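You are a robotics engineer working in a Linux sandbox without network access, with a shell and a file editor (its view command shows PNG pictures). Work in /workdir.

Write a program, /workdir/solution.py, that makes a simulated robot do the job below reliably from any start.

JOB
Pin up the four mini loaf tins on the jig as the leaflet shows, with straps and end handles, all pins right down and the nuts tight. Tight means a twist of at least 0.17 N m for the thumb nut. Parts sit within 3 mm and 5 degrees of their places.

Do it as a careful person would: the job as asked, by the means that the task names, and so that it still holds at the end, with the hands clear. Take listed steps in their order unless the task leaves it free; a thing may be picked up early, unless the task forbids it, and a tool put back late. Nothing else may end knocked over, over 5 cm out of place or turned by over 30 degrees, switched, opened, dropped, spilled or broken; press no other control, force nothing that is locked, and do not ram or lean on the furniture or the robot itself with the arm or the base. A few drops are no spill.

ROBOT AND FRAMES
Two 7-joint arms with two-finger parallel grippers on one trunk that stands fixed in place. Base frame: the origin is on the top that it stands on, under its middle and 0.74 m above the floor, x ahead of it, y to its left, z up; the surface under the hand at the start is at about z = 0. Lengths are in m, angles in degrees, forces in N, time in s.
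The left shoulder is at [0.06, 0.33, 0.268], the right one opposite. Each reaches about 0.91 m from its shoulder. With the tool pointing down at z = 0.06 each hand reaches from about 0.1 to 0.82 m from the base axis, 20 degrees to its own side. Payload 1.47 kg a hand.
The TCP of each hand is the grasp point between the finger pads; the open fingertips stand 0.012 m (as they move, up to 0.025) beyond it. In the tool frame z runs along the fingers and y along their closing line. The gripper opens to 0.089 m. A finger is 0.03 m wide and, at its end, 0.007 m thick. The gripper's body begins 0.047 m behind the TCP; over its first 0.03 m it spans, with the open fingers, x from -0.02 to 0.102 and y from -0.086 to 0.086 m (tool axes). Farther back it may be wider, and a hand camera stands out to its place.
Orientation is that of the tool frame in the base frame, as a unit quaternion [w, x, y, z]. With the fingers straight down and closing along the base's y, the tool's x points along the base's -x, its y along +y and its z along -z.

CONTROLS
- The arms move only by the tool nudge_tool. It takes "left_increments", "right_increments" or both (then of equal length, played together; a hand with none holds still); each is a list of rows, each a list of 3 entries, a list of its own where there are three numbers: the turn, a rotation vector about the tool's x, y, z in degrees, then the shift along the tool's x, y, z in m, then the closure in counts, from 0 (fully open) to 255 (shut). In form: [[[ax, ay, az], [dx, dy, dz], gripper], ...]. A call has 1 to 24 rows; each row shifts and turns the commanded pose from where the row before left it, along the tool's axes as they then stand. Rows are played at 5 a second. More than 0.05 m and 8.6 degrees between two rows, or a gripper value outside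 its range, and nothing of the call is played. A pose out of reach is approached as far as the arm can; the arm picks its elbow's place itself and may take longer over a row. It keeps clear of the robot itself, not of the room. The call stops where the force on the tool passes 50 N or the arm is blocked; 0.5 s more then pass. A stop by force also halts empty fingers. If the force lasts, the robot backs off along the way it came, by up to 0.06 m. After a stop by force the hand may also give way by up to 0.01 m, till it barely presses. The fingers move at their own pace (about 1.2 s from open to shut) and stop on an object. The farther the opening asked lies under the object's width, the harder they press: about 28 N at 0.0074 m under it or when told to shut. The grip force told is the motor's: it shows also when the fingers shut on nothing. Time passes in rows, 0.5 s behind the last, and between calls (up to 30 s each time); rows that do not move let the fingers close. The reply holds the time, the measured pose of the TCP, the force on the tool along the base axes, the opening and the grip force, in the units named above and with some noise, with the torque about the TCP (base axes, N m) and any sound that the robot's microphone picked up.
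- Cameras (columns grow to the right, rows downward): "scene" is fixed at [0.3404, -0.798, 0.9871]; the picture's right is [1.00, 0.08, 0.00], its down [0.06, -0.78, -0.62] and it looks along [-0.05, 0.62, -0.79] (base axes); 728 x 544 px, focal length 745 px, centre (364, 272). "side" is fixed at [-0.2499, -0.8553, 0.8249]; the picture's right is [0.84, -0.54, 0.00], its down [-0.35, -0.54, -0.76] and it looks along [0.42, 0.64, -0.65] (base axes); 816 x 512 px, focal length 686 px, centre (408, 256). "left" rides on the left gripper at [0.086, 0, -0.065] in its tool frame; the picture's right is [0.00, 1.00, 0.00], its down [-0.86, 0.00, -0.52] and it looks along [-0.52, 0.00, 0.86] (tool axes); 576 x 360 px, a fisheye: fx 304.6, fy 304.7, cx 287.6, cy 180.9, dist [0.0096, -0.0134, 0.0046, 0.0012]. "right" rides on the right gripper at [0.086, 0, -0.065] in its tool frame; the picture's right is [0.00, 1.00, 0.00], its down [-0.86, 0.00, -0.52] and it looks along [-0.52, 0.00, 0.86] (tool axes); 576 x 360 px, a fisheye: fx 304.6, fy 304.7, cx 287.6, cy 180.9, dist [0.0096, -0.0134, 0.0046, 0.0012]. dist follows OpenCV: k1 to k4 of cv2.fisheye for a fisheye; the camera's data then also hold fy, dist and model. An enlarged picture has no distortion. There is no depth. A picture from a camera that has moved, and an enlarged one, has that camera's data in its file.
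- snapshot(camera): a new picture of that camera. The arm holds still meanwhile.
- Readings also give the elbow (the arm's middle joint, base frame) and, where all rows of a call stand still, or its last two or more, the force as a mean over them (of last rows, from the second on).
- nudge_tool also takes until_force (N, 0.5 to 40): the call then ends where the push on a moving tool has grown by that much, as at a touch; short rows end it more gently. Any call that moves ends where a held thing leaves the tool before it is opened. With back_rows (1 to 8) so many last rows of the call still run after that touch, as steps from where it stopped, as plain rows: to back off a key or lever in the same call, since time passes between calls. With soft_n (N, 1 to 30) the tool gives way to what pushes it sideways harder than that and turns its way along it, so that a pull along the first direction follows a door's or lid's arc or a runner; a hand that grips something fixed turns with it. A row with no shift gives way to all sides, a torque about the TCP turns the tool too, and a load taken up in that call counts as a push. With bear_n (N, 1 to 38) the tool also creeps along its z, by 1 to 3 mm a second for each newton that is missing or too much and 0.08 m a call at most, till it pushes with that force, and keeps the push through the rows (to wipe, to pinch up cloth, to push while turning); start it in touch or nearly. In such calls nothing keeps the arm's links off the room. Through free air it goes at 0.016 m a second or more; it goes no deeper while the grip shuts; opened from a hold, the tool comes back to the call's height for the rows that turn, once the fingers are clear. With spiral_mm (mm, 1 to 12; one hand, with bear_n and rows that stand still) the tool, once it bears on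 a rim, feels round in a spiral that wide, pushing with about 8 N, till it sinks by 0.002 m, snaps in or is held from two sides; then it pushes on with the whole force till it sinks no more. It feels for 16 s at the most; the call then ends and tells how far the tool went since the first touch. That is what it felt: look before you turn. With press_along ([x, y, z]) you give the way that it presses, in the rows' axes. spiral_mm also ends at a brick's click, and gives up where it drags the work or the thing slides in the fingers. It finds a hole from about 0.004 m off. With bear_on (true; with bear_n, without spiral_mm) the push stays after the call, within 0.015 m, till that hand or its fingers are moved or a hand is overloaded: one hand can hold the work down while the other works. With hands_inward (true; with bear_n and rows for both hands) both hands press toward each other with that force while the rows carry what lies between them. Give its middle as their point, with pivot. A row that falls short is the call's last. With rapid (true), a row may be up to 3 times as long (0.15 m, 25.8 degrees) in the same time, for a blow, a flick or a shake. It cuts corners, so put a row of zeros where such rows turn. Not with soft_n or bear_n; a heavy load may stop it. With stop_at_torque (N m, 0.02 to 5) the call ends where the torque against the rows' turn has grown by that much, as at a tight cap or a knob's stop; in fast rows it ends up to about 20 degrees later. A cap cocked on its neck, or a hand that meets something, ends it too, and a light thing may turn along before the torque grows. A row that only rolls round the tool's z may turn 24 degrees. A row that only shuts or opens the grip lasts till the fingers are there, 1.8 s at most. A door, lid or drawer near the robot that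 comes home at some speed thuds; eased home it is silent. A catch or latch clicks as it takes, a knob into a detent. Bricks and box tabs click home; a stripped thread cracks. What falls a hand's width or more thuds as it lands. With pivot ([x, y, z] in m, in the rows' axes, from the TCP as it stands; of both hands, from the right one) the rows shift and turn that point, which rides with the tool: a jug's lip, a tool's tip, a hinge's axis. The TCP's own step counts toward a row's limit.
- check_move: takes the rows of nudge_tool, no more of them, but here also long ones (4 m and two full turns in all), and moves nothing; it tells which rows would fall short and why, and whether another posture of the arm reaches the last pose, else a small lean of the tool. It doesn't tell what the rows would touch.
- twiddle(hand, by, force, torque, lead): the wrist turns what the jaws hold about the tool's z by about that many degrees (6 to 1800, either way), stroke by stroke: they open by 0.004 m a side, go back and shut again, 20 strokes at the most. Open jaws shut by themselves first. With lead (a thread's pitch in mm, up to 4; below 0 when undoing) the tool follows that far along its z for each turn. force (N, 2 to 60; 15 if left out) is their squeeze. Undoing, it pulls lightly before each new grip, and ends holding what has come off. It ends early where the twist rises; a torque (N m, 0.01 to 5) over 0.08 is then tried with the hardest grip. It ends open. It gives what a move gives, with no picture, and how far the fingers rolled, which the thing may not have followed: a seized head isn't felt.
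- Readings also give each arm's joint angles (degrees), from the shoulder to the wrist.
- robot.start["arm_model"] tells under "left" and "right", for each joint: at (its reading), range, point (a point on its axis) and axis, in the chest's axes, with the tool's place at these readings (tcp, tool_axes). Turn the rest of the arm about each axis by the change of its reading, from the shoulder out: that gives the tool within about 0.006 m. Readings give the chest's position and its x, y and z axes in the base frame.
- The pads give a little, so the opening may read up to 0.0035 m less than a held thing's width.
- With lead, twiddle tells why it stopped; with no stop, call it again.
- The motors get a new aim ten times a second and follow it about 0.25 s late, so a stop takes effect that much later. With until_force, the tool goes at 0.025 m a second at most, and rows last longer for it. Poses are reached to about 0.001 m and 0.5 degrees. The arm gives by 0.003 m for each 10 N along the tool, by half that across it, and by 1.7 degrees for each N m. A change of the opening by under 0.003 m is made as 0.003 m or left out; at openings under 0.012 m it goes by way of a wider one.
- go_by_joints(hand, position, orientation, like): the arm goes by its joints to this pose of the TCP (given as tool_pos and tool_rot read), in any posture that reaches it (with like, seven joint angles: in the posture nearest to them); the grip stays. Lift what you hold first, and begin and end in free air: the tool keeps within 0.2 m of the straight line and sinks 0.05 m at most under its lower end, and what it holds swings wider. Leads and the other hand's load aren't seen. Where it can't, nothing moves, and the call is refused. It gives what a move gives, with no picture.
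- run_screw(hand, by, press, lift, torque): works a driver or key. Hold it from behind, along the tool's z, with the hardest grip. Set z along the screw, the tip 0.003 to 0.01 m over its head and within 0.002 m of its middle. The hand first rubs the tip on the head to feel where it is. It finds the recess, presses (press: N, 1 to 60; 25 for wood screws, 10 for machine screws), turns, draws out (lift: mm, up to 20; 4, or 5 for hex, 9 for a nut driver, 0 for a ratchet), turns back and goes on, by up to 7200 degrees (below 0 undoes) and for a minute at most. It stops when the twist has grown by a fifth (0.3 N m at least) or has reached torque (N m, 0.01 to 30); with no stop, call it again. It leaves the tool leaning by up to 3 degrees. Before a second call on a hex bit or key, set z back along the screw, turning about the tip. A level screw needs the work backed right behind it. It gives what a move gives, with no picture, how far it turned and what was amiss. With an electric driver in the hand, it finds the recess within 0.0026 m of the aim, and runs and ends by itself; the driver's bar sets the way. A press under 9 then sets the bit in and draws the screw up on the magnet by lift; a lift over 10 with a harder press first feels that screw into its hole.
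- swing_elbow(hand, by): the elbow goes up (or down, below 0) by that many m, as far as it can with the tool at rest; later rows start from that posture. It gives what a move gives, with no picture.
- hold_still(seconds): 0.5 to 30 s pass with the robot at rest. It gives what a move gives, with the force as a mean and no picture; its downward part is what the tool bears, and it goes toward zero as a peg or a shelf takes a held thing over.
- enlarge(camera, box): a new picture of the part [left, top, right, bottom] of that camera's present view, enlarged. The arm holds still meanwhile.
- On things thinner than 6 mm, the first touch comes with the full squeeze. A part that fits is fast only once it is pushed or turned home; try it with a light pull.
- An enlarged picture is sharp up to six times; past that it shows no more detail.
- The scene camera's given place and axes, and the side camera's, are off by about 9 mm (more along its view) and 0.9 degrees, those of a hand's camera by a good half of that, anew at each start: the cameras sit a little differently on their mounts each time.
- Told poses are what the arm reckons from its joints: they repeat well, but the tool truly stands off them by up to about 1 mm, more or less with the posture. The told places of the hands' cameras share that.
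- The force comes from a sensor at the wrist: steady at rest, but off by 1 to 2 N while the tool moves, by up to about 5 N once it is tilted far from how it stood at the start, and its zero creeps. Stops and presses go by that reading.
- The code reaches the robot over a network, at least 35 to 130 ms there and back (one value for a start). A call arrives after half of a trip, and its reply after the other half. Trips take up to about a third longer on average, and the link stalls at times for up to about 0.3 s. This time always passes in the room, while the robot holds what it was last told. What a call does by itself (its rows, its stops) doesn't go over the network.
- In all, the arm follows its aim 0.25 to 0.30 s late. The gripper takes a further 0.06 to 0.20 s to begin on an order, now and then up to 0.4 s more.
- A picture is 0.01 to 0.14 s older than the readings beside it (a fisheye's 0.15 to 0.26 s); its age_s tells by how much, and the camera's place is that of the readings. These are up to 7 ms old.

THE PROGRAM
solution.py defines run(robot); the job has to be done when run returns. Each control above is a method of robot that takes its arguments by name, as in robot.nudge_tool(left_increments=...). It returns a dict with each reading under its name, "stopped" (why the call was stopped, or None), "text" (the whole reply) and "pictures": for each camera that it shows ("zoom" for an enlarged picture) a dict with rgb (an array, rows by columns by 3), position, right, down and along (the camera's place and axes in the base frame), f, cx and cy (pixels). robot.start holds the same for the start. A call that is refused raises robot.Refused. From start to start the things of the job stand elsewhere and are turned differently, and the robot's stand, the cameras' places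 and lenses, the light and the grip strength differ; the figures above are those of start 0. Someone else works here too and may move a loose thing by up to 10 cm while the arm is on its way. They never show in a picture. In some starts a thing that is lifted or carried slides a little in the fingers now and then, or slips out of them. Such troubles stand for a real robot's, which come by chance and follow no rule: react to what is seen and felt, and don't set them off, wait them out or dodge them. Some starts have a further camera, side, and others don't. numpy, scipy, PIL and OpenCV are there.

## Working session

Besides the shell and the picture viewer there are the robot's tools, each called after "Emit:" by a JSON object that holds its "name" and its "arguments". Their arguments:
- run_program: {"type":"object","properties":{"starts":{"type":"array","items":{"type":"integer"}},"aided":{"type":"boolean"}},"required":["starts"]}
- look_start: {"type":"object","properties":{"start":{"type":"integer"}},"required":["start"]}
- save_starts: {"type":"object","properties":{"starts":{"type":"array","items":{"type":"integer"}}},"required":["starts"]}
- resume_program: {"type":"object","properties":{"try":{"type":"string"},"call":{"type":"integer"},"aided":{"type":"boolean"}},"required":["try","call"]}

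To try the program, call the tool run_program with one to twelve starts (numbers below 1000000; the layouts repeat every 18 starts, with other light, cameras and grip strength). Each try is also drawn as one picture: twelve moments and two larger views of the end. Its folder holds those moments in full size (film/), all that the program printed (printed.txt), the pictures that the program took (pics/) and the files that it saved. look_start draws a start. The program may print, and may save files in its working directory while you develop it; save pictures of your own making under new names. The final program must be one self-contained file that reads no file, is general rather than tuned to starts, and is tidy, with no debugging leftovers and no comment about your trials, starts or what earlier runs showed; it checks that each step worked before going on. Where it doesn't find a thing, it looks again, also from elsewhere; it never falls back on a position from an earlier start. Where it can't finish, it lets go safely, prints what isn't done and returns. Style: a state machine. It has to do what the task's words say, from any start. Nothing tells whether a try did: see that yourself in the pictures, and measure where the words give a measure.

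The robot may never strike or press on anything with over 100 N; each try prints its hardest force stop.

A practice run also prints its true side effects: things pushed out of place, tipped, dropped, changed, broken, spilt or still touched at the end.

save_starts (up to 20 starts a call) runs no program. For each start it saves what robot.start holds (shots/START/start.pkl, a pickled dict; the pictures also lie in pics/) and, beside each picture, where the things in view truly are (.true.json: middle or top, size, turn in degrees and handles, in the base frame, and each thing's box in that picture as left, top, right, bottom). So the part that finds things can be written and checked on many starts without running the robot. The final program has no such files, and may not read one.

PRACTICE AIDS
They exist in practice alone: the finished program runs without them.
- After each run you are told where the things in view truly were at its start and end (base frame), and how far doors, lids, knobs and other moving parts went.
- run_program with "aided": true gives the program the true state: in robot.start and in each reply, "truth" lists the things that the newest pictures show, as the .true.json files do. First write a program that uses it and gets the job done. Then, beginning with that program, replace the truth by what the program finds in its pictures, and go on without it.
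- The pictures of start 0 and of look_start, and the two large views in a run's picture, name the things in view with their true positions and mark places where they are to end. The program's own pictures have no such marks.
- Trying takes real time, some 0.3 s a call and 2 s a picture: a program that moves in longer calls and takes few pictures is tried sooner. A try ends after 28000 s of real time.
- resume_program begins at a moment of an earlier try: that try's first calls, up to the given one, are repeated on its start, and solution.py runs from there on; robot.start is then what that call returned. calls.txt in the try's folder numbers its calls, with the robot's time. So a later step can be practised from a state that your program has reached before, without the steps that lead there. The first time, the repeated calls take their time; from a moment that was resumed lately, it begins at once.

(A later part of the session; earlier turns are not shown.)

View /workdir/w/v1.png

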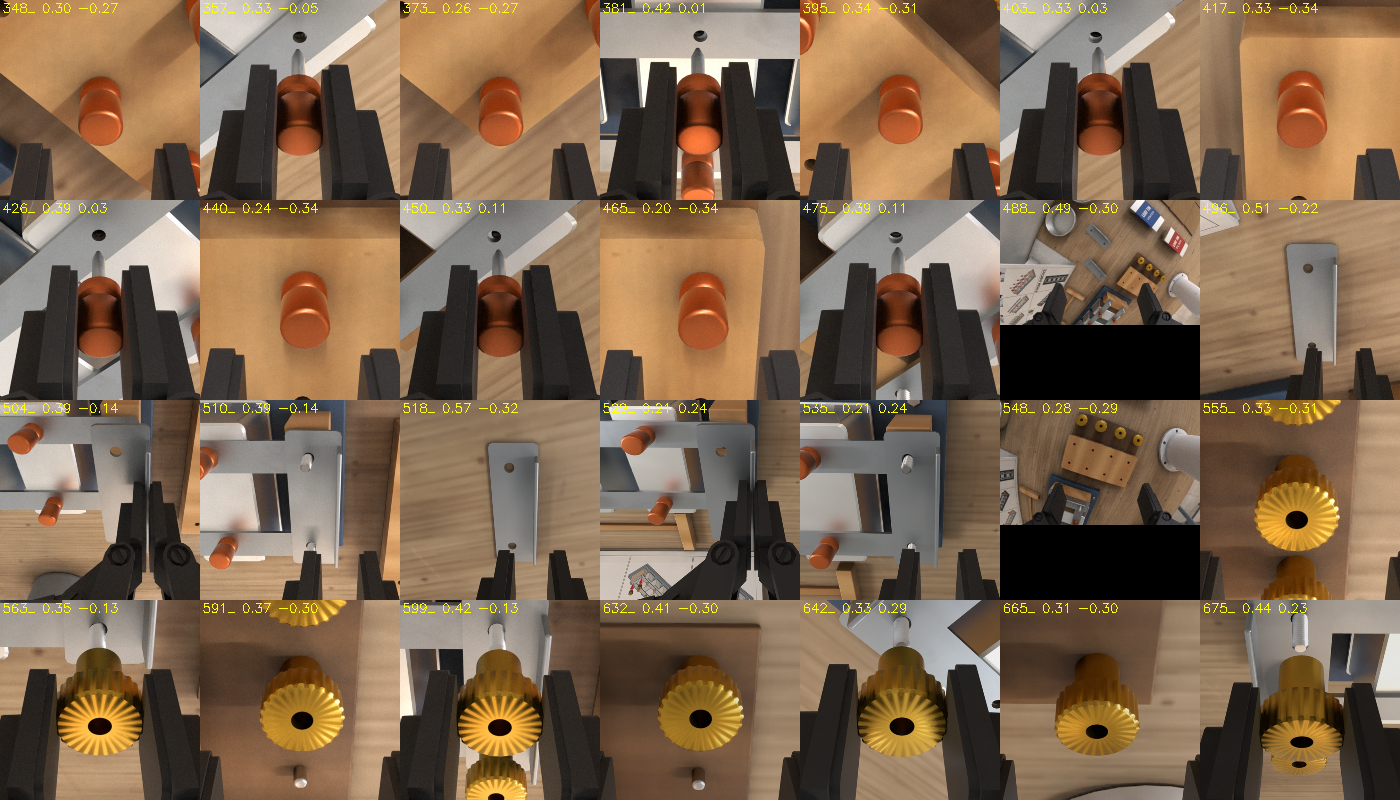

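View /workdir/w/v2.png

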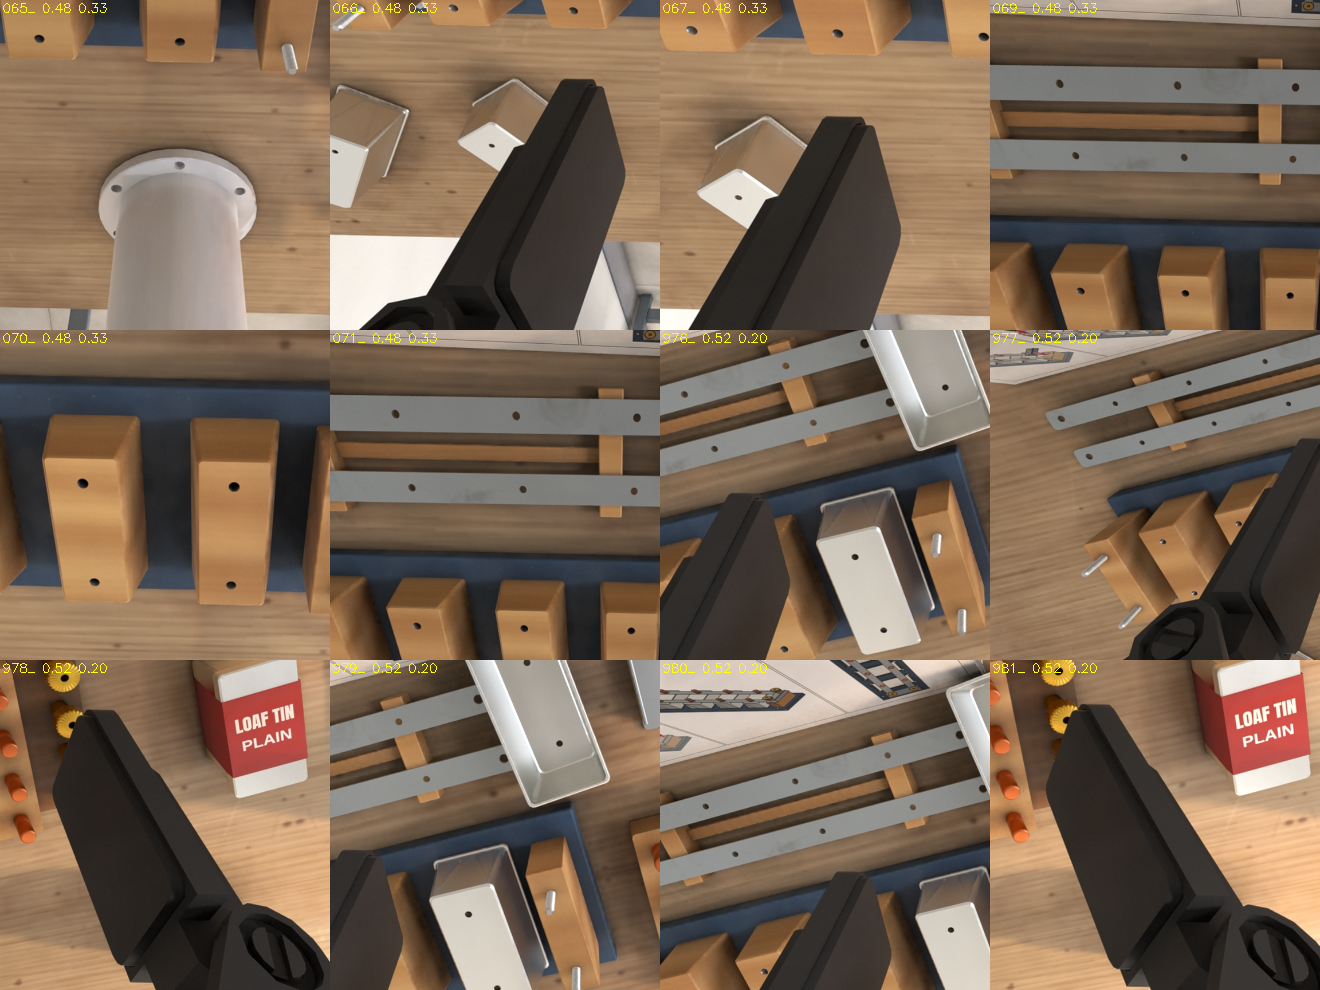

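```bash
cd /workdir/w; awk '$1>=505' ../runs/038_start308/calls.txt | grep -v check_move | awk '{printf "%s:%s:%s ",$1,$2,substr($4,1,3)}'; echo; for r in 300 302 307 311; do grep -c twiddle ../runs/038_start$r/calls.txt;  grep -c hold_still ../runs/038_start$r/calls.txt; done | xargs; grep -h "REFUSED twiddle" ../runs/03*/out.txt | cut -c1-250 | sort | uniq -c | sort -rn | head -5; python3 - <<'E'
import cv2,numpy as np,glob
F=sorted(glob.glob('/workdir/runs/038_start308/film/*.png'))[7:]
ims=[cv2.resize(cv2.imread(f)[130:320,210:420],None,fx=2.2,fy=2.2,interpolation=cv2.INTER_CUBIC) for f in F]
Z=[cv2.resize(cv2.imread('/workdir/runs/038_start308/pics/%s_zoom.png'%n),ims[0].shape[1::-1]) for n in (535,)]
ims+=Z
cv2.imwrite('v1.png',np.vstack([np.hstack(ims[:3]),np.hstack(ims[3:6])])); print(F)
E
```

```text
505:711.3:nud 507:711.5:enl 509:712.6:nud 510:714.2:nud 511:715.6:nud 512:716.8:nud 514:721.0:nud 515:721.1:enl 516:722.0:nud 517:723.0:nud 518:725.1:nud 519:726.1:nud 520:726.9:nud 521:727.7:nud 522:792.6:twi 523:793.4:nud 524:854.7:hol 525:855.5:nud 526:880.8:twi 527:882.2:nud 528:883.6:nud 529:884.6:nud 530:886.7:nud 531:887.9:nud 533:889.9:nud 534:891.7:go_ 536:897.2:nud 537:898.6:nud 539:898.9:enl 541:900.1:nud 542:901.6:nud 543:903.0:nud 544:904.2:nud 546:908.9:nud 547:908.9:enl 548:909.9:nud 549:910.9:nud 550:912.8:nud 551:914.0:nud 552:914.8:nud 553:915.6:nud 554:972.6:hol 555:973.4:nud 556:1036.4:hol 557:1037.8:nud 558:1073.9:twi 559:1075.3:nud 560:1076.9:nud 561:1077.9:nud 562:1080.2:nud 563:1081.2:nud 565:1083.0:nud 566:1084.4:go_ 567:1088.3:nud 569:1089.5:nud 570:1091.0:go_ 572:1094.5:nud 575:1095.0:enl 577:1096.0:nud 578:1097.6:nud 579:1099.0:nud 580:1100.2:nud 583:1106.0:nud 584:1108.4:nud 585:1108.5:enl 586:1109.4:nud 587:1110.4:nud 588:1112.0:nud 589:1114.6:nud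 590:1116.2:nud 591:1117.0:nud 592:1117.8:nud 593:1181.7:twi 594:1182.5:nud 595:1243.6:twi 596:1244.4:nud 597:1291.7:twi 598:1293.0:nud 599:1294.4:nud 600:1295.4:nud 601:1297.8:nud 602:1299.0:nud 604:1303.9:nud 606:1304.2:enl 608:1305.2:nud 609:1306.8:nud 610:1308.2:nud 611:1309.4:nud 613:1315.1:nud 614:1317.5:nud 615:1317.5:enl 616:1319.5:nud 617:1320.5:nud 618:1322.1:nud 619:1324.7:nud 620:1329.1:nud 621:1330.3:nud 622:1331.1:nud 623:1332.2:nud 624:1395.0:twi 625:1395.8:nud 626:1457.2:twi 627:1458.0:nud 628:1502.1:twi 629:1503.5:nud 630:1504.9:nud 631:1505.9:nud 632:1508.4:nud 633:1509.6:nud 635:1510.8:nud 636:1516.3:nud 637:1518.7:nud 638:1520.7:nud 
12 0 12 0 12 0 12 0
['/workdir/runs/038_start308/film/07_624s.png', '/workdir/runs/038_start308/film/08_854s.png', '/workdir/runs/038_start308/film/09_1035s.png', '/workdir/runs/038_start308/film/10_1315s.png', '/workdir/runs/038_start308/film/11_1521s.png']
```

View /workdir/w/v1.png

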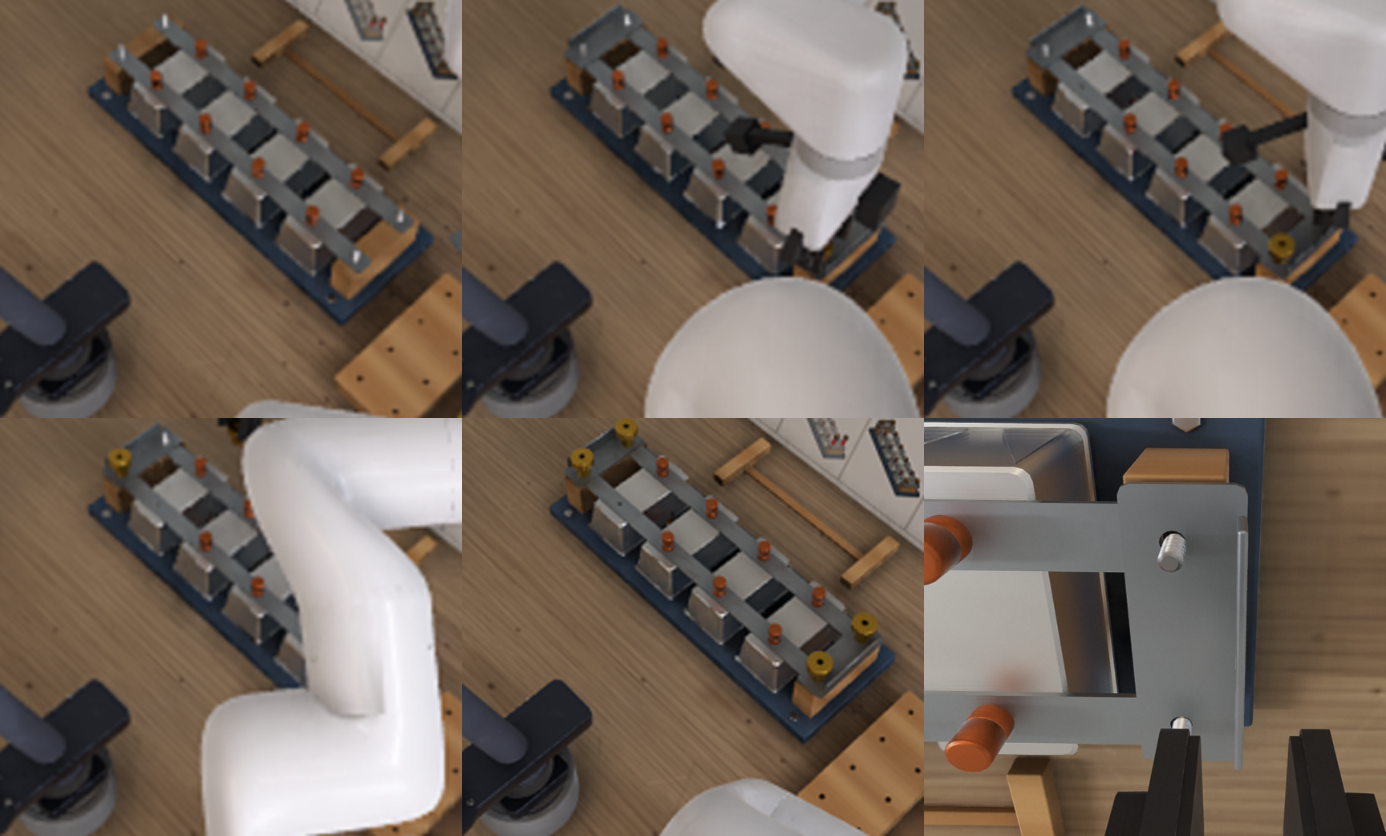

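```bash
cd /workdir/runs; grep -H "REFUSED twiddle" */out.txt */printed.txt 2>/dev/null | cut -c1-330 | head -8; for r in 038_*; do echo -n "$r $(grep -c twiddle $r/calls.txt)/$(grep -c hold_still $r/calls.txt)  "; done; echo; f=$(grep -l "REFUSED twiddle" */out.txt | tail -1); grep -B6 -A6 "REFUSED twiddle" $f | cut -c1-220 | head -40
```

```text
013_start9/out.txt:      REFUSED twiddle the controller broke the call off; the robot may have moved
038_start300 12/0  038_start301 12/0  038_start302 12/0  038_start303 12/0  038_start304 12/0  038_start305 12/0  038_start306 12/0  038_start307 12/0  038_start308 9/3  038_start309 0/0  038_start310 12/0  038_start311 12/0  
 545.2 #384 recover !!!!!!!! the thumb nut was not made out between the fingers
 546.5 #385 carry w 0.0248 f 27.2
      #387 in_grip 0.61 d [-0.6 -0.3 -0.5] [ 0.4  0.5 -1.9] 
      #387 sight_socket [-0.6  0.6]
      #390 nudge_tool {'until_force': 4} [0.2736, 0.2801, 0.1168] F [0.3, 0.4, 0.3] w 0.0248 stopped in row 7 (left hand): the force on the tool changed by as much as was asked; the commanded pose now li 
 553.3 #391 tighten 
      REFUSED twiddle the controller broke the call off; the robot may have moved
 554.3 #392 recover !!!!!!!! the controller broke the call off; the robot may have moved
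 600.6 #394 approach 
      #400 look_for 0.93 d [0.6 0.5] -0.0 
 610.9 #401 grasp left part [0.2817 0.0952 0.004 ] yaw 0 facing 0 lean -15 cost 0.55
 615.3 #404 carry w 0.0248 f 27.4
      #405 nudge_tool {} [0.2829, 0.165, 0.1607] F [0.0, 0.3, 0.3] w 0.0 stopped in row 6 (left hand): the held thing left the tool; the commanded pose is now the measured one ['heard:thud']
```

```bash
cd /workdir; cmp solution.py w/final_v10.py && echo same; wc -l solution.py; grep -n "MOST_SETBACKS" solution.py; nproc; ls
```

```text
same
2162 solution.py
1677:MOST_SETBACKS = 24      # for one part
1705:                state = self.recover if len(self.setbacks) < MOST_SETBACKS else self.give_up
2092:                if kind is NUT or len(self.setbacks) >= MOST_SETBACKS:
2
pics
runs
shots
solution.py
src
start0
w
```

```bash
cd /workdir; wc -l src/*.py; cat src/60_job.py
```

```text
    95 src/10_geometry.py
   196 src/20_view.py
    60 src/25_arm.py
   241 src/30_hand.py
    83 src/40_jig.py
   327 src/45_parts.py
   236 src/50_seeing.py
   254 src/55_bench.py
   168 src/57_plans.py
   502 src/60_job.py
  2162 total


# ---------------------------------------------------------------------------
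# The job, as a state machine: each state is a method that returns the next.
# ---------------------------------------------------------------------------

# Calibration views: turn from the arm's heading, tilt, height, place along the jig.
CALIBRATION_VIEWS = [(130, 0, 0.14, 0), (45, 0, 0.13, 0.08), (-45, 0, 0.14, -0.08),
                     (-130, 0, 0.13, 0), (-90, 25, 0.16, 0.06), (-30, 0, 0.19, -0.05)]
# Where a part that misses its hole is tried next: along and across the fingers.
PROBES = [(0.0025, 0), (-0.0025, 0), (0, 0.002), (0, -0.002), (0.005, 0), (-0.005, 0)]
# Places on the bench, from the jig, that a search looks at.
LOOKOUTS = [(0.03, 0.32), (-0.16, 0.2), (-0.15, 0.42), (0.14, 0.42), (0.14, 0), (-0.14, -0.03),
            (-0.04, -0.3), (0.15, -0.3), (-0.18, -0.24), (0.03, -0.46)]
# Where a hand waits: place from its shoulder, height, facing.
PARKING = {"left": (0.32, -0.03, 0.6, 0), "right": (0.25, -0.24, 0.42, -45)}
MOST_SETBACKS = 24      # for one part
MOST_RETRIES = 2        # with one grip, or with a part that has been set in


class Job:
    def __init__(self, robot):
        self.robot = robot
        # A step may fail, be refused, or meet a picture that cannot be worked out.
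        self.troubles = (Setback, robot.Refused, ArithmeticError, LookupError, ValueError, cv2.error)
        self.hands = [Hand(robot, side) for side in ("left", "right")]
        self.hand = None
        self.bench = Bench()
        self.spills = {kind: [] for kind, _ in STEPS}   # where parts went astray
        self.setbacks, self.lookouts, self.retries = [], [], 0
        self.kind = self.planner = self.errand = None
        self.goal = None        # where the part in hand goes
        self.held = None        # its pose in the tool's frame
        self.to_seat = False    # whether the goal is its seat
        self.set_in = False     # whether it has been let go there
        self.tight = False

    def run(self):
        state = self.find_jig
        while state:
            try:
                state = state()
            except self.troubles as trouble:
                self.setbacks.append(str(trouble))
                state = self.recover if len(self.setbacks) < MOST_SETBACKS else self.give_up

    # -- getting about -------------------------------------------------------

    def straighten(self):
        """Brings the elbow up.  The shoulder's first and third joints drift apart, which would swing
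        the arm aside; they are unwound where the hand is, or else with the upper arm upright."""
        hand = self.hand
        ahead = flat(*hand.shoulder, 0, np.clip(hand.heading(hand.aim), -30, 30))
        upright = ahead @ fingers_down((0.45, 0, 0.36), hand.twist(hand.aim))
        for most, place in ((15, at_height(hand.aim, max(hand.aim[2, 3], 0.18))), (60, upright)):
            if self.bench.jig is not None and abs(hand.read("joint angles")[2]) > most and self.travel(place):
                postures = hand.arm.unwinding(hand.read("joint angles"))
                tools = np.array([hand.arm.forward(angles)[2] for angles in postures])
                if (tools[:, 2, 3].min() > 0.15 and abs(tools - tools[0])[:, :3, 3].max() < 0.1
                        and self.bench.spare_room(hand, tools, postures, OPEN) >= 0):
                    hand.take_posture(postures[-1])
        hand.raise_elbow()

    def park(self):
        """Takes the hand up and out of the other's way."""
        hand, bench = self.hand, self.bench
        x, y, z, facing = PARKING[hand.side]
        stops = [fingers_down((*(hand.shoulder + (x, y)), z), facing)]
        self.straighten()
        if bench.jig is not None:
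            stops = bench.route(hand, stops[0], hand.read("width"))
            if bench.room_along(hand, stops, hand.read("width")) < -0.012:
                raise Setback(f"the {hand.side} arm had no room to draw back")
        hand.move(*stops)

    def use(self, hand):
        if hand is not self.hand:
            self.hand = self.hands[1 - self.hands.index(hand)]
            self.park()
            self.hand = hand
        if hand.jig is not None:
            self.bench.jig = hand.jig
        self.straighten()

    def able_hands(self):
        return [hand for hand in self.hands if hand.jig is not None]

    def travel(self, goal):
        """Goes to a pose over the top of things, if there is a way."""
        hand, opening = self.hand, self.hand.read("width")
        stops = self.bench.route(hand, goal, opening)
        if not self.bench.passable(hand, stops, opening):
            return False
        hand.move(*stops, settle=2)
        return True

    def look_at(self, target, distance, skip=0):
        """A wide picture of a place on the bench, or None if no hand gets there."""
        choices = {hand: viewpoints(hand, target, distance) for hand in self.able_hands()}
        for hand in sorted(choices, key=lambda h: choices[h][0][0] + 0.5 * (h is not self.hand)):
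            self.use(hand)
            for _, tool in choices[hand][skip:skip + 8]:
                body = hand_balls(tool, OPEN)
                if self.bench.clearance(body) > 0.02 and from_feet(body).min() > 0.045 and self.travel(tool):
                    hand.open_to(OPEN)
                    return hand.snapshot()
        return None

    def closer(self, place, reach):
        """An enlarged picture of a part and its surroundings."""
        points = apply(place, self.kind.hull)
        return self.hand.look(np.vstack([points + (x, y, 0) for x in (-reach, reach) for y in (-reach, reach)]))

    def back_off(self):
        """Draws a hand that is low away from whatever it is at."""
        hand = self.hand
        hand.adopt()
        if hand.aim[2, 3] < 0.15:
            outward = (hand.aim[:2, 3] - hand.shoulder) / hand.radius(hand.aim)
            ways = [-0.04 * hand.aim[:3, 2], (0, 0, 0.04), (*0.02 * outward, 0.04), (*-0.03 * outward, 0.06)]
            way = next((way for way in ways if hand.reaches([shifted(hand.aim, *way)])), ways[1])
            hand.move(shifted(hand.aim, *way), step=0.015)

    # -- states: getting ready -----------------------------------------------

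    def find_jig(self):
        self.use(self.hands[0])
        hand = self.hand
        start = min(self.robot.start["left_tool_pos"][1], 0.45)
        views = [(start, 0), (start - 0.15, -30), (start, 40), (start - 0.3, 0)]
        for y, facing in np.roll(views, -len(self.setbacks), 0):
            hand.move(fingers_down((0.4, y, 0.36), facing, 12), settle=1)
            jig, match = spot_jig(hand.snapshot())
            if match > 0.5:
                self.bench.jig = jig
                return self.calibrate
        raise Setback("the jig was not found")

    def calibrate(self):
        """Each hand that works at the jig learns its camera's mount from the formers' holes."""
        for hand in self.hands:
            if hand.jig is None and hand.radius(self.bench.jig) < 0.55:
                self.use(hand)
                self.calibrate_hand(hand)
        if not self.able_hands():
            raise Setback("the jig is out of reach")
        return self.next_step

    def calibrate_hand(self, hand):
        jig, shots, misfit = self.bench.jig, [], None
        way_round = 1 if hand.twist_now() > 0 else -1
        for turn, tilt, height, y in CALIBRATION_VIEWS:
            axes = fingers_down((0, 0, 0), hand.heading(jig) + way_round * turn, tilt)
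            if self.travel(pose(apply(jig, (0, y, FORMER_TOP)) - apply(axes, (0, 0, height - FORMER_TOP))) @ axes):
                view = hand.look(apply(jig, FORMER_HOLES), 30)
                sightings = sight_former_holes(view, jig, (0.03, 0.016, 0.008)[min(len(shots), 2)])
                if len(sightings) >= 3:
                    shots.append((view, sightings))
                    hand.mount, jig, misfit = solve_mount(shots, jig)
        if len(shots) < 4 or misfit > 0.001:
            hand.mount = CAMERA_MOUNT
            raise Setback(f"the {hand.side} camera did not make out the formers' holes")
        hand.jig = self.bench.jig = jig

    # -- states: fetching a part ---------------------------------------------

    def next_step(self):
        if len(self.bench.filled) == len(STEPS):
            return self.retreat
        self.kind, seat = STEPS[len(self.bench.filled)]
        self.planner = Planner(self.bench, self.able_hands(), self.kind, seat)
        self.setbacks, self.set_in = [], False
        self.begin_search()
        return self.approach if self.bench.loose[self.kind] else self.search

    def begin_search(self):
        spills = self.spills[self.kind][::-1]
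        middle = spills[0] if spills else self.kind.supply
        others = sorted(LOOKOUTS, key=lambda place: np.linalg.norm(np.subtract(place, middle)))
        self.lookouts = [(place, skip) for skip in (0, 4) for place in spills[:3] + others]

    def lose(self, place):
        """Notes that a part has gone astray near a pose."""
        self.bench.forget(self.kind, place)
        self.spills[self.kind].append(self.bench.local(place[:3, 3])[:2])
        self.held, self.set_in = None, False
        self.begin_search()

    def search(self):
        """Looks from one place after another until a part is seen."""
        kind = self.kind
        if not self.lookouts:
            self.setbacks.append(f"no {kind.name} was found that can be taken")
            return self.give_up
        place, skip = self.lookouts.pop(0)
        if skip and not self.spills[kind]:
            self.spills[kind].append(kind.supply)
        view = self.look_at(apply(self.bench.jig, (*place, 0.02)), 0.34 if isinstance(kind, Flat) else 0.23, skip)
        if view is None:
            return self.search
        if kind is PIN and self.spills[kind]:       # it may have rolled up to a handle
            self.bench.note(HANDLE, spot(view, HANDLE, self.bench))
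        self.bench.note(kind, spot(view, kind, self.bench, self.closer if self.spills[kind] else None))
        return self.approach if self.bench.loose[kind] else self.search

    def lifted(self, errand):
        """The tool's pose with an errand's part raised to where it is carried."""
        return shifted(errand.pick, z=max(self.kind.cruise - self.kind.lowest(errand.part), 0.015))

    def try_out(self, errands, opening):
        """Takes a hand to the start of one errand after another, the handiest first."""
        planner = self.planner
        waiting = {errand: planner.repeats(errand.hand, errand.pick) for errand in best_of(errands)}
        most = len(planner.misses) + 40
        self.straighten()
        while waiting and len(planner.misses) < most:
            errand = min(waiting, key=lambda other: other.cost + 0.7 * (other.hand is not self.hand))
            hand = errand.hand
            if waiting.pop(errand) == planner.repeats(hand, errand.pick):
                if hand is not self.hand:
                    self.use(hand)
                planner.misses.append((hand, errand.pick))
                if way_in := planner.way_in(errand, opening):
                    self.errand = errand
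                    hand.closure = hand.counts(opening)
                    hand.move(*way_in, settle=2)
                    yield errand

    def approach(self):
        """Points the fingers at a part that can be taken to the seat, or else to a lay-by."""
        kind, bench = self.kind, self.bench
        for self.to_seat, plan in ((True, self.planner.to_seat), (False, self.planner.to_lay_by)):
            for errand in self.try_out(plan(), kind.opening):
                hand, lift = errand.hand, self.lifted(errand)
                for self.goal in errand.goals:
                    if any(bench.passable(hand, [errand.pick, lift, *route, self.goal @ errand.grip], kind.opening)
                           for route in bench.carrying_routes(hand, kind, lift, self.goal, inverse(errand.grip))):
                        return self.examine
        return self.drag

    def look_again(self):
        """Measures the errand's part anew; returns whether it was much as expected."""
        kind, bench, errand = self.kind, self.bench, self.errand
        view, astray = self.closer(errand.part, 0.01), bool(self.spills[kind])
        starts = [errand.part]
        if astray:
            starts += resting_poses(view, kind, kind.centre(errand.part), yaw_of(errand.part), bench, True)
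        found, score = pin_down(view, kind, starts, 0.01, bench if astray else None)
        if score < 0.58:
            self.lose(errand.part)
            raise Setback(f"the {kind.name} was no longer where it had been seen")
        bench.forget(kind, errand.part)
        bench.note(kind, [found])
        spin = bearing(errand.part[:3, 1] @ found[:3, :3]) - 90
        if isinstance(kind, Flat) or abs(found[2, 2]) < 0.95:
            spin = 180 * round(spin / 180) * (kind.period < 360)
        found = found @ flat(0, 0, 0, spin)
        change = inverse(errand.part) @ found
        if np.linalg.norm(turn_of(change)) > 12:
            raise Setback(f"the {kind.name} lay otherwise than it had seemed")
        errand.part = found
        return np.linalg.norm(change[:3, 3]) < 0.005 and np.linalg.norm(turn_of(change)) < 4

    def examine(self):
        """A last look at the part, which may have been moved."""
        kind, hand, errand = self.kind, self.hand, self.errand
        for _ in range(3):
            as_expected = self.look_again()
            hover = errand.pick @ pose((0, 0, -kind.hover))
            if not self.bench.passable(hand, [hover, errand.pick], kind.opening):
                return self.approach
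            if as_expected:
                break
            hand.move(hover, settle=2)
        hand.move(errand.pick @ pose((0, 0, -0.6 * kind.hover)))
        return self.grasp

    def grasp(self):
        kind, hand, errand = self.kind, self.hand, self.errand
        if hand.feel(errand.pick, 5, 0.003 if self.spills[kind] else 0.005) > 0.0045:
            self.lose(errand.part)
            raise Setback(f"the fingers met something on the way to the {kind.name}")
        hand.shut()
        if not hand.holds(kind.span(errand.part)):
            self.lose(errand.part)
            raise Setback(f"the fingers did not close on the {kind.name}")
        self.planner.misses.pop()
        self.bench.forget(kind, errand.part)
        held = inverse(hand.measured()) @ errand.part
        self.held, self.retries = shifted(held, y=-apply(held, kind.pinched)[1]), 0
        hand.move(self.lifted(errand), step=0.012)
        return self.carry

    def drag(self):
        """Slides a part that the fingers cannot get round to where they can."""
        kind, bench = self.kind, self.bench
        for errand in self.try_out(list(self.planner.drags()), 0.004):
            hand, way = errand.hand, (errand.goals[0] - errand.part)[:3, 3]
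            overshoot = 1 + 0.005 / np.linalg.norm(way)     # the part lags behind the fingers
            self.look_again()
            if bench.passable(hand, [errand.pick, shifted(errand.pick, *way * overshoot)], 0.004):
                hand.move(shifted(errand.pick, z=0.015))
                hand.feel(shifted(errand.pick, z=-0.006), 3, 0.002)
                bench.forget(kind, errand.part)
                self.lose(shifted(errand.part, *way))
                hand.bear(5, 5, hand.path([shifted(hand.aim, *way * overshoot)], 0.006, 8))
                hand.move(shifted(hand.aim, z=0.03), step=0.01)
                raise Setback(f"the {kind.name} lay where it could not be gripped")
        bench.loose[kind] = []
        return self.search

    # -- states: setting it in -----------------------------------------------

    def tool_for(self, goal, above=0.0):
        return shifted(goal, z=above) @ inverse(self.held)

    def carry(self):
        kind, hand = self.kind, self.hand
        if hand.is_empty():
            raise Setback(f"the {kind.name} slipped")
        for route in self.bench.carrying_routes(hand, kind, hand.aim, self.goal, self.held):
            if self.bench.passable(hand, route, kind.width):
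                hand.move(*route, step=0.03, settle=2)
                return self.align if self.to_seat else self.lay_by
        raise Setback(f"there was no way to carry the {kind.name}")

    def set_down(self):
        """Lowers the held part until it touches, and lets go."""
        hand, place = self.hand, self.hand.aim @ self.held
        hand.feel(shifted(hand.aim, z=-self.kind.lowest(place) - 0.01), 3, 0.0025)
        self.lose(place)
        hand.open_to(max(self.kind.opening, hand.read("width") + 0.008))

    def lay_by(self):
        self.set_down()
        raise Setback(f"the {self.kind.name} had to be gripped afresh")

    def align(self):
        """Measures the part in the fingers and brings it exactly over its seat."""
        kind, hand = self.kind, self.hand
        for _ in range(3):
            if not hand.holds(kind.width):
                raise Setback(f"the {kind.name} slipped")
            expected = hand.measured() @ self.held
            view = hand.look(np.vstack([apply(expected, kind.hull), self.goal[:3, 3]]), 25)
            found, score = in_grip(view, kind, expected)
            if score < 0.38:
                raise Setback(f"the {kind.name} was not made out between the fingers")
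            self.held = inverse(view.tool) @ found
            if isinstance(kind, Round):
                self.goal = sight_socket(view, kind, self.goal)
            over = self.tool_for(self.goal, kind.depth + 0.008)
            small = np.linalg.norm((over - hand.aim)[:3, 3]) < 0.004
            hand.move(over, step=0.01, settle=0 if small else 2)
            if small:
                break
        return self.insert

    def insert(self):
        """Lowers the part onto its seat.  One that is held in a corner of the pads would
        swivel if it were rubbed round, so it is lifted and tried a little aside."""
        kind, hand = self.kind, self.hand
        home = self.tool_for(self.goal)
        cornered = isinstance(kind, Round) and not self.errand.part[2, 2] > 0.95
        fingertips = finger_balls(home, kind.width)[:, 2].min() - 0.004
        slack = 0.004 + cornered * max(self.goal[2, 3] - fingertips, 0)

        def stuck():
            return hand.measured()[2, 3] - home[2, 3] > slack

        for along, across in [(0, 0)] + PROBES * cornered:
            aim = shifted(home, *apply(flat(0, 0, 0, yaw_of(home)), (along, across, 0)))
            hand.move(*(at_height(end, home[2, 3] + kind.depth + 0.004) for end in (hand.aim, aim)), step=0.01)
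            hand.feel(shifted(aim, z=-0.002), 4, 0.0025)
            if stuck():
                hand.bear(6 if cornered else 8, 10)
            if not stuck():
                break
        if stuck() and not cornered:
            hand.bear(12 if kind is PIN else 8, 2, spiral_mm=3.5)
        if stuck() or not hand.holds(kind.width):
            raise Setback(f"the {kind.name} did not go onto its seat")
        hand.open_to(kind.width + 0.013)
        self.held, self.set_in, self.tight, self.retries = None, True, False, 0
        return self.tighten if kind is NUT else self.check

    def come_over(self, hand):
        """Brings a hand over a pin or a nut that has been set in, unless it is there."""
        if hand is not self.hand or gap(hand.aim, self.goal) > 0.08:
            self.use(hand)
            self.goal, hand.closure = hand.jig @ self.planner.seat, hand.counts(self.kind.opening)
            if not any(self.travel(fingers_down(self.goal[:3, 3] + (0, 0, 0.075), hand.heading(self.goal) + turn))
                       for turn in (0, -45, 45, -90, 90)):
                raise Setback(f"there was no way to the {self.kind.name}")

    def tighten(self):
        """Runs the nut down with the fingers upright over the stud."""
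        hand = self.planner.turner()
        self.hand.open_to(NUT.opening)
        self.come_over(hand)
        height = self.goal[2, 3] + 0.044
        for _ in range(7):
            hand.move(fingers_down((*self.goal[:2, 3], height), yaw_of(hand.aim)), step=0.01)
            self.tight = hand.twiddle(NUT_TORQUE)
            if self.tight:
                return self.check
            height = max(hand.aim[2, 3], self.goal[2, 3] + 0.045 - NUT_TRAVEL)
        raise Setback("the thumb nut did not get tight")

    def check(self):
        """Looks whether a flat part sits in its place; feels whether a pin or a nut is down."""
        kind, hand = self.kind, self.hand
        if hand.aim[2, 3] < 0.15:
            hand.move(shifted(hand.aim, z=kind.hover), step=0.02, settle=2)
        if isinstance(kind, Flat):
            found, score = pin_down(self.closer(self.goal, 0.005), kind, [self.goal], 0.005)
            if score < 0.35 or gap(found, self.goal) > 0.003:
                raise Setback(f"the {kind.name} was not seen in its place")
        else:
            self.come_over(hand)
            proud = self.touch_top(shifted(self.goal, z=kind.top - NUT_TRAVEL * (kind is NUT)))
            if proud < -0.004:
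                self.lose(self.goal)
                raise Setback(f"the {kind.name} was not felt in its place")
            if kind is NUT and not self.tight:
                return self.tighten
            if proud > 0.0022:
                self.tight = False
                self.setbacks.append(f"the {kind.name} was not right down")
                if self.retries < MOST_RETRIES:
                    return self.recover
                if kind is NUT or len(self.setbacks) >= MOST_SETBACKS:
                    return self.give_up
                self.bench.loose[kind], self.set_in = [shifted(self.goal, z=proud)], False
                return self.approach
        self.bench.fill()
        return self.next_step

    def touch_top(self, top):
        """Presses on a seated part with shut fingers; returns how far it stands proud."""
        hand = self.hand
        hand.closure = hand.counts(0.004)
        tool = fingers_down(top[:3, 3] + (0, 0, fingertip_reach(0.004)), yaw_of(hand.aim))
        hand.move(shifted(tool, z=0.025), settle=3)
        hand.move(shifted(tool, z=0.011), step=0.01)
        hand.feel(shifted(tool, z=-0.006), 6 + 6 * min(self.retries, MOST_RETRIES), 0.002)
        proud = hand.measured()[2, 3] - tool[2, 3]
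        hand.move(shifted(tool, z=0.02), step=0.01)
        return proud

    # -- states: trouble and the end -----------------------------------------

    def recover(self):
        """Finds out where the part is now, and goes on from there."""
        kind, hand = self.kind, self.hand
        if kind is None:
            self.back_off()
            return self.find_jig
        if self.held is not None:
            hand.shut()
            place = hand.measured() @ self.held
            if not hand.is_empty():
                self.retries += 1
                if self.retries > 2 * MOST_RETRIES:
                    return self.lay_by
                if self.to_seat and (self.retries > MOST_RETRIES or not hand.holds(kind.width)):
                    self.goal, self.to_seat = self.errand.part, False
                    self.planner.misses.append((hand, self.errand.pick))
                hand.move(shifted(hand.aim, z=0.015), step=0.01)
                return self.carry
            self.lose(place)
            self.set_in, self.tight, self.retries = self.to_seat and gap(place, self.goal) < 0.008, False, 0
        if hand.read("width") < kind.opening - 0.003:
            hand.open_to(kind.opening)
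        self.back_off()
        self.retries += 1
        if self.set_in and isinstance(kind, Flat) and self.retries > MOST_RETRIES:
            self.lose(self.goal)
        return self.check if self.set_in else self.search

    def give_up(self):
        left = Counter(kind.name for kind, _ in STEPS[len(self.bench.filled):])
        print(f"Stopped because {self.setbacks[-1]}. Not done:",
              ", ".join(f"{count} x {name}" for name, count in left.items()))
        return self.retreat

    def let_go(self):
        if self.held is not None and not self.hand.is_empty():
            self.set_down()

    def retreat(self):
        """Lets go of whatever is held and takes the hand clear."""
        for action in (self.let_go, self.back_off, self.park, partial(self.hand.open_to, OPEN)):
            try:
                action()
            except self.troubles as trouble:
                print(f"While getting clear, {trouble}.")
        return None


def run(robot):
    Job(robot).run()
```

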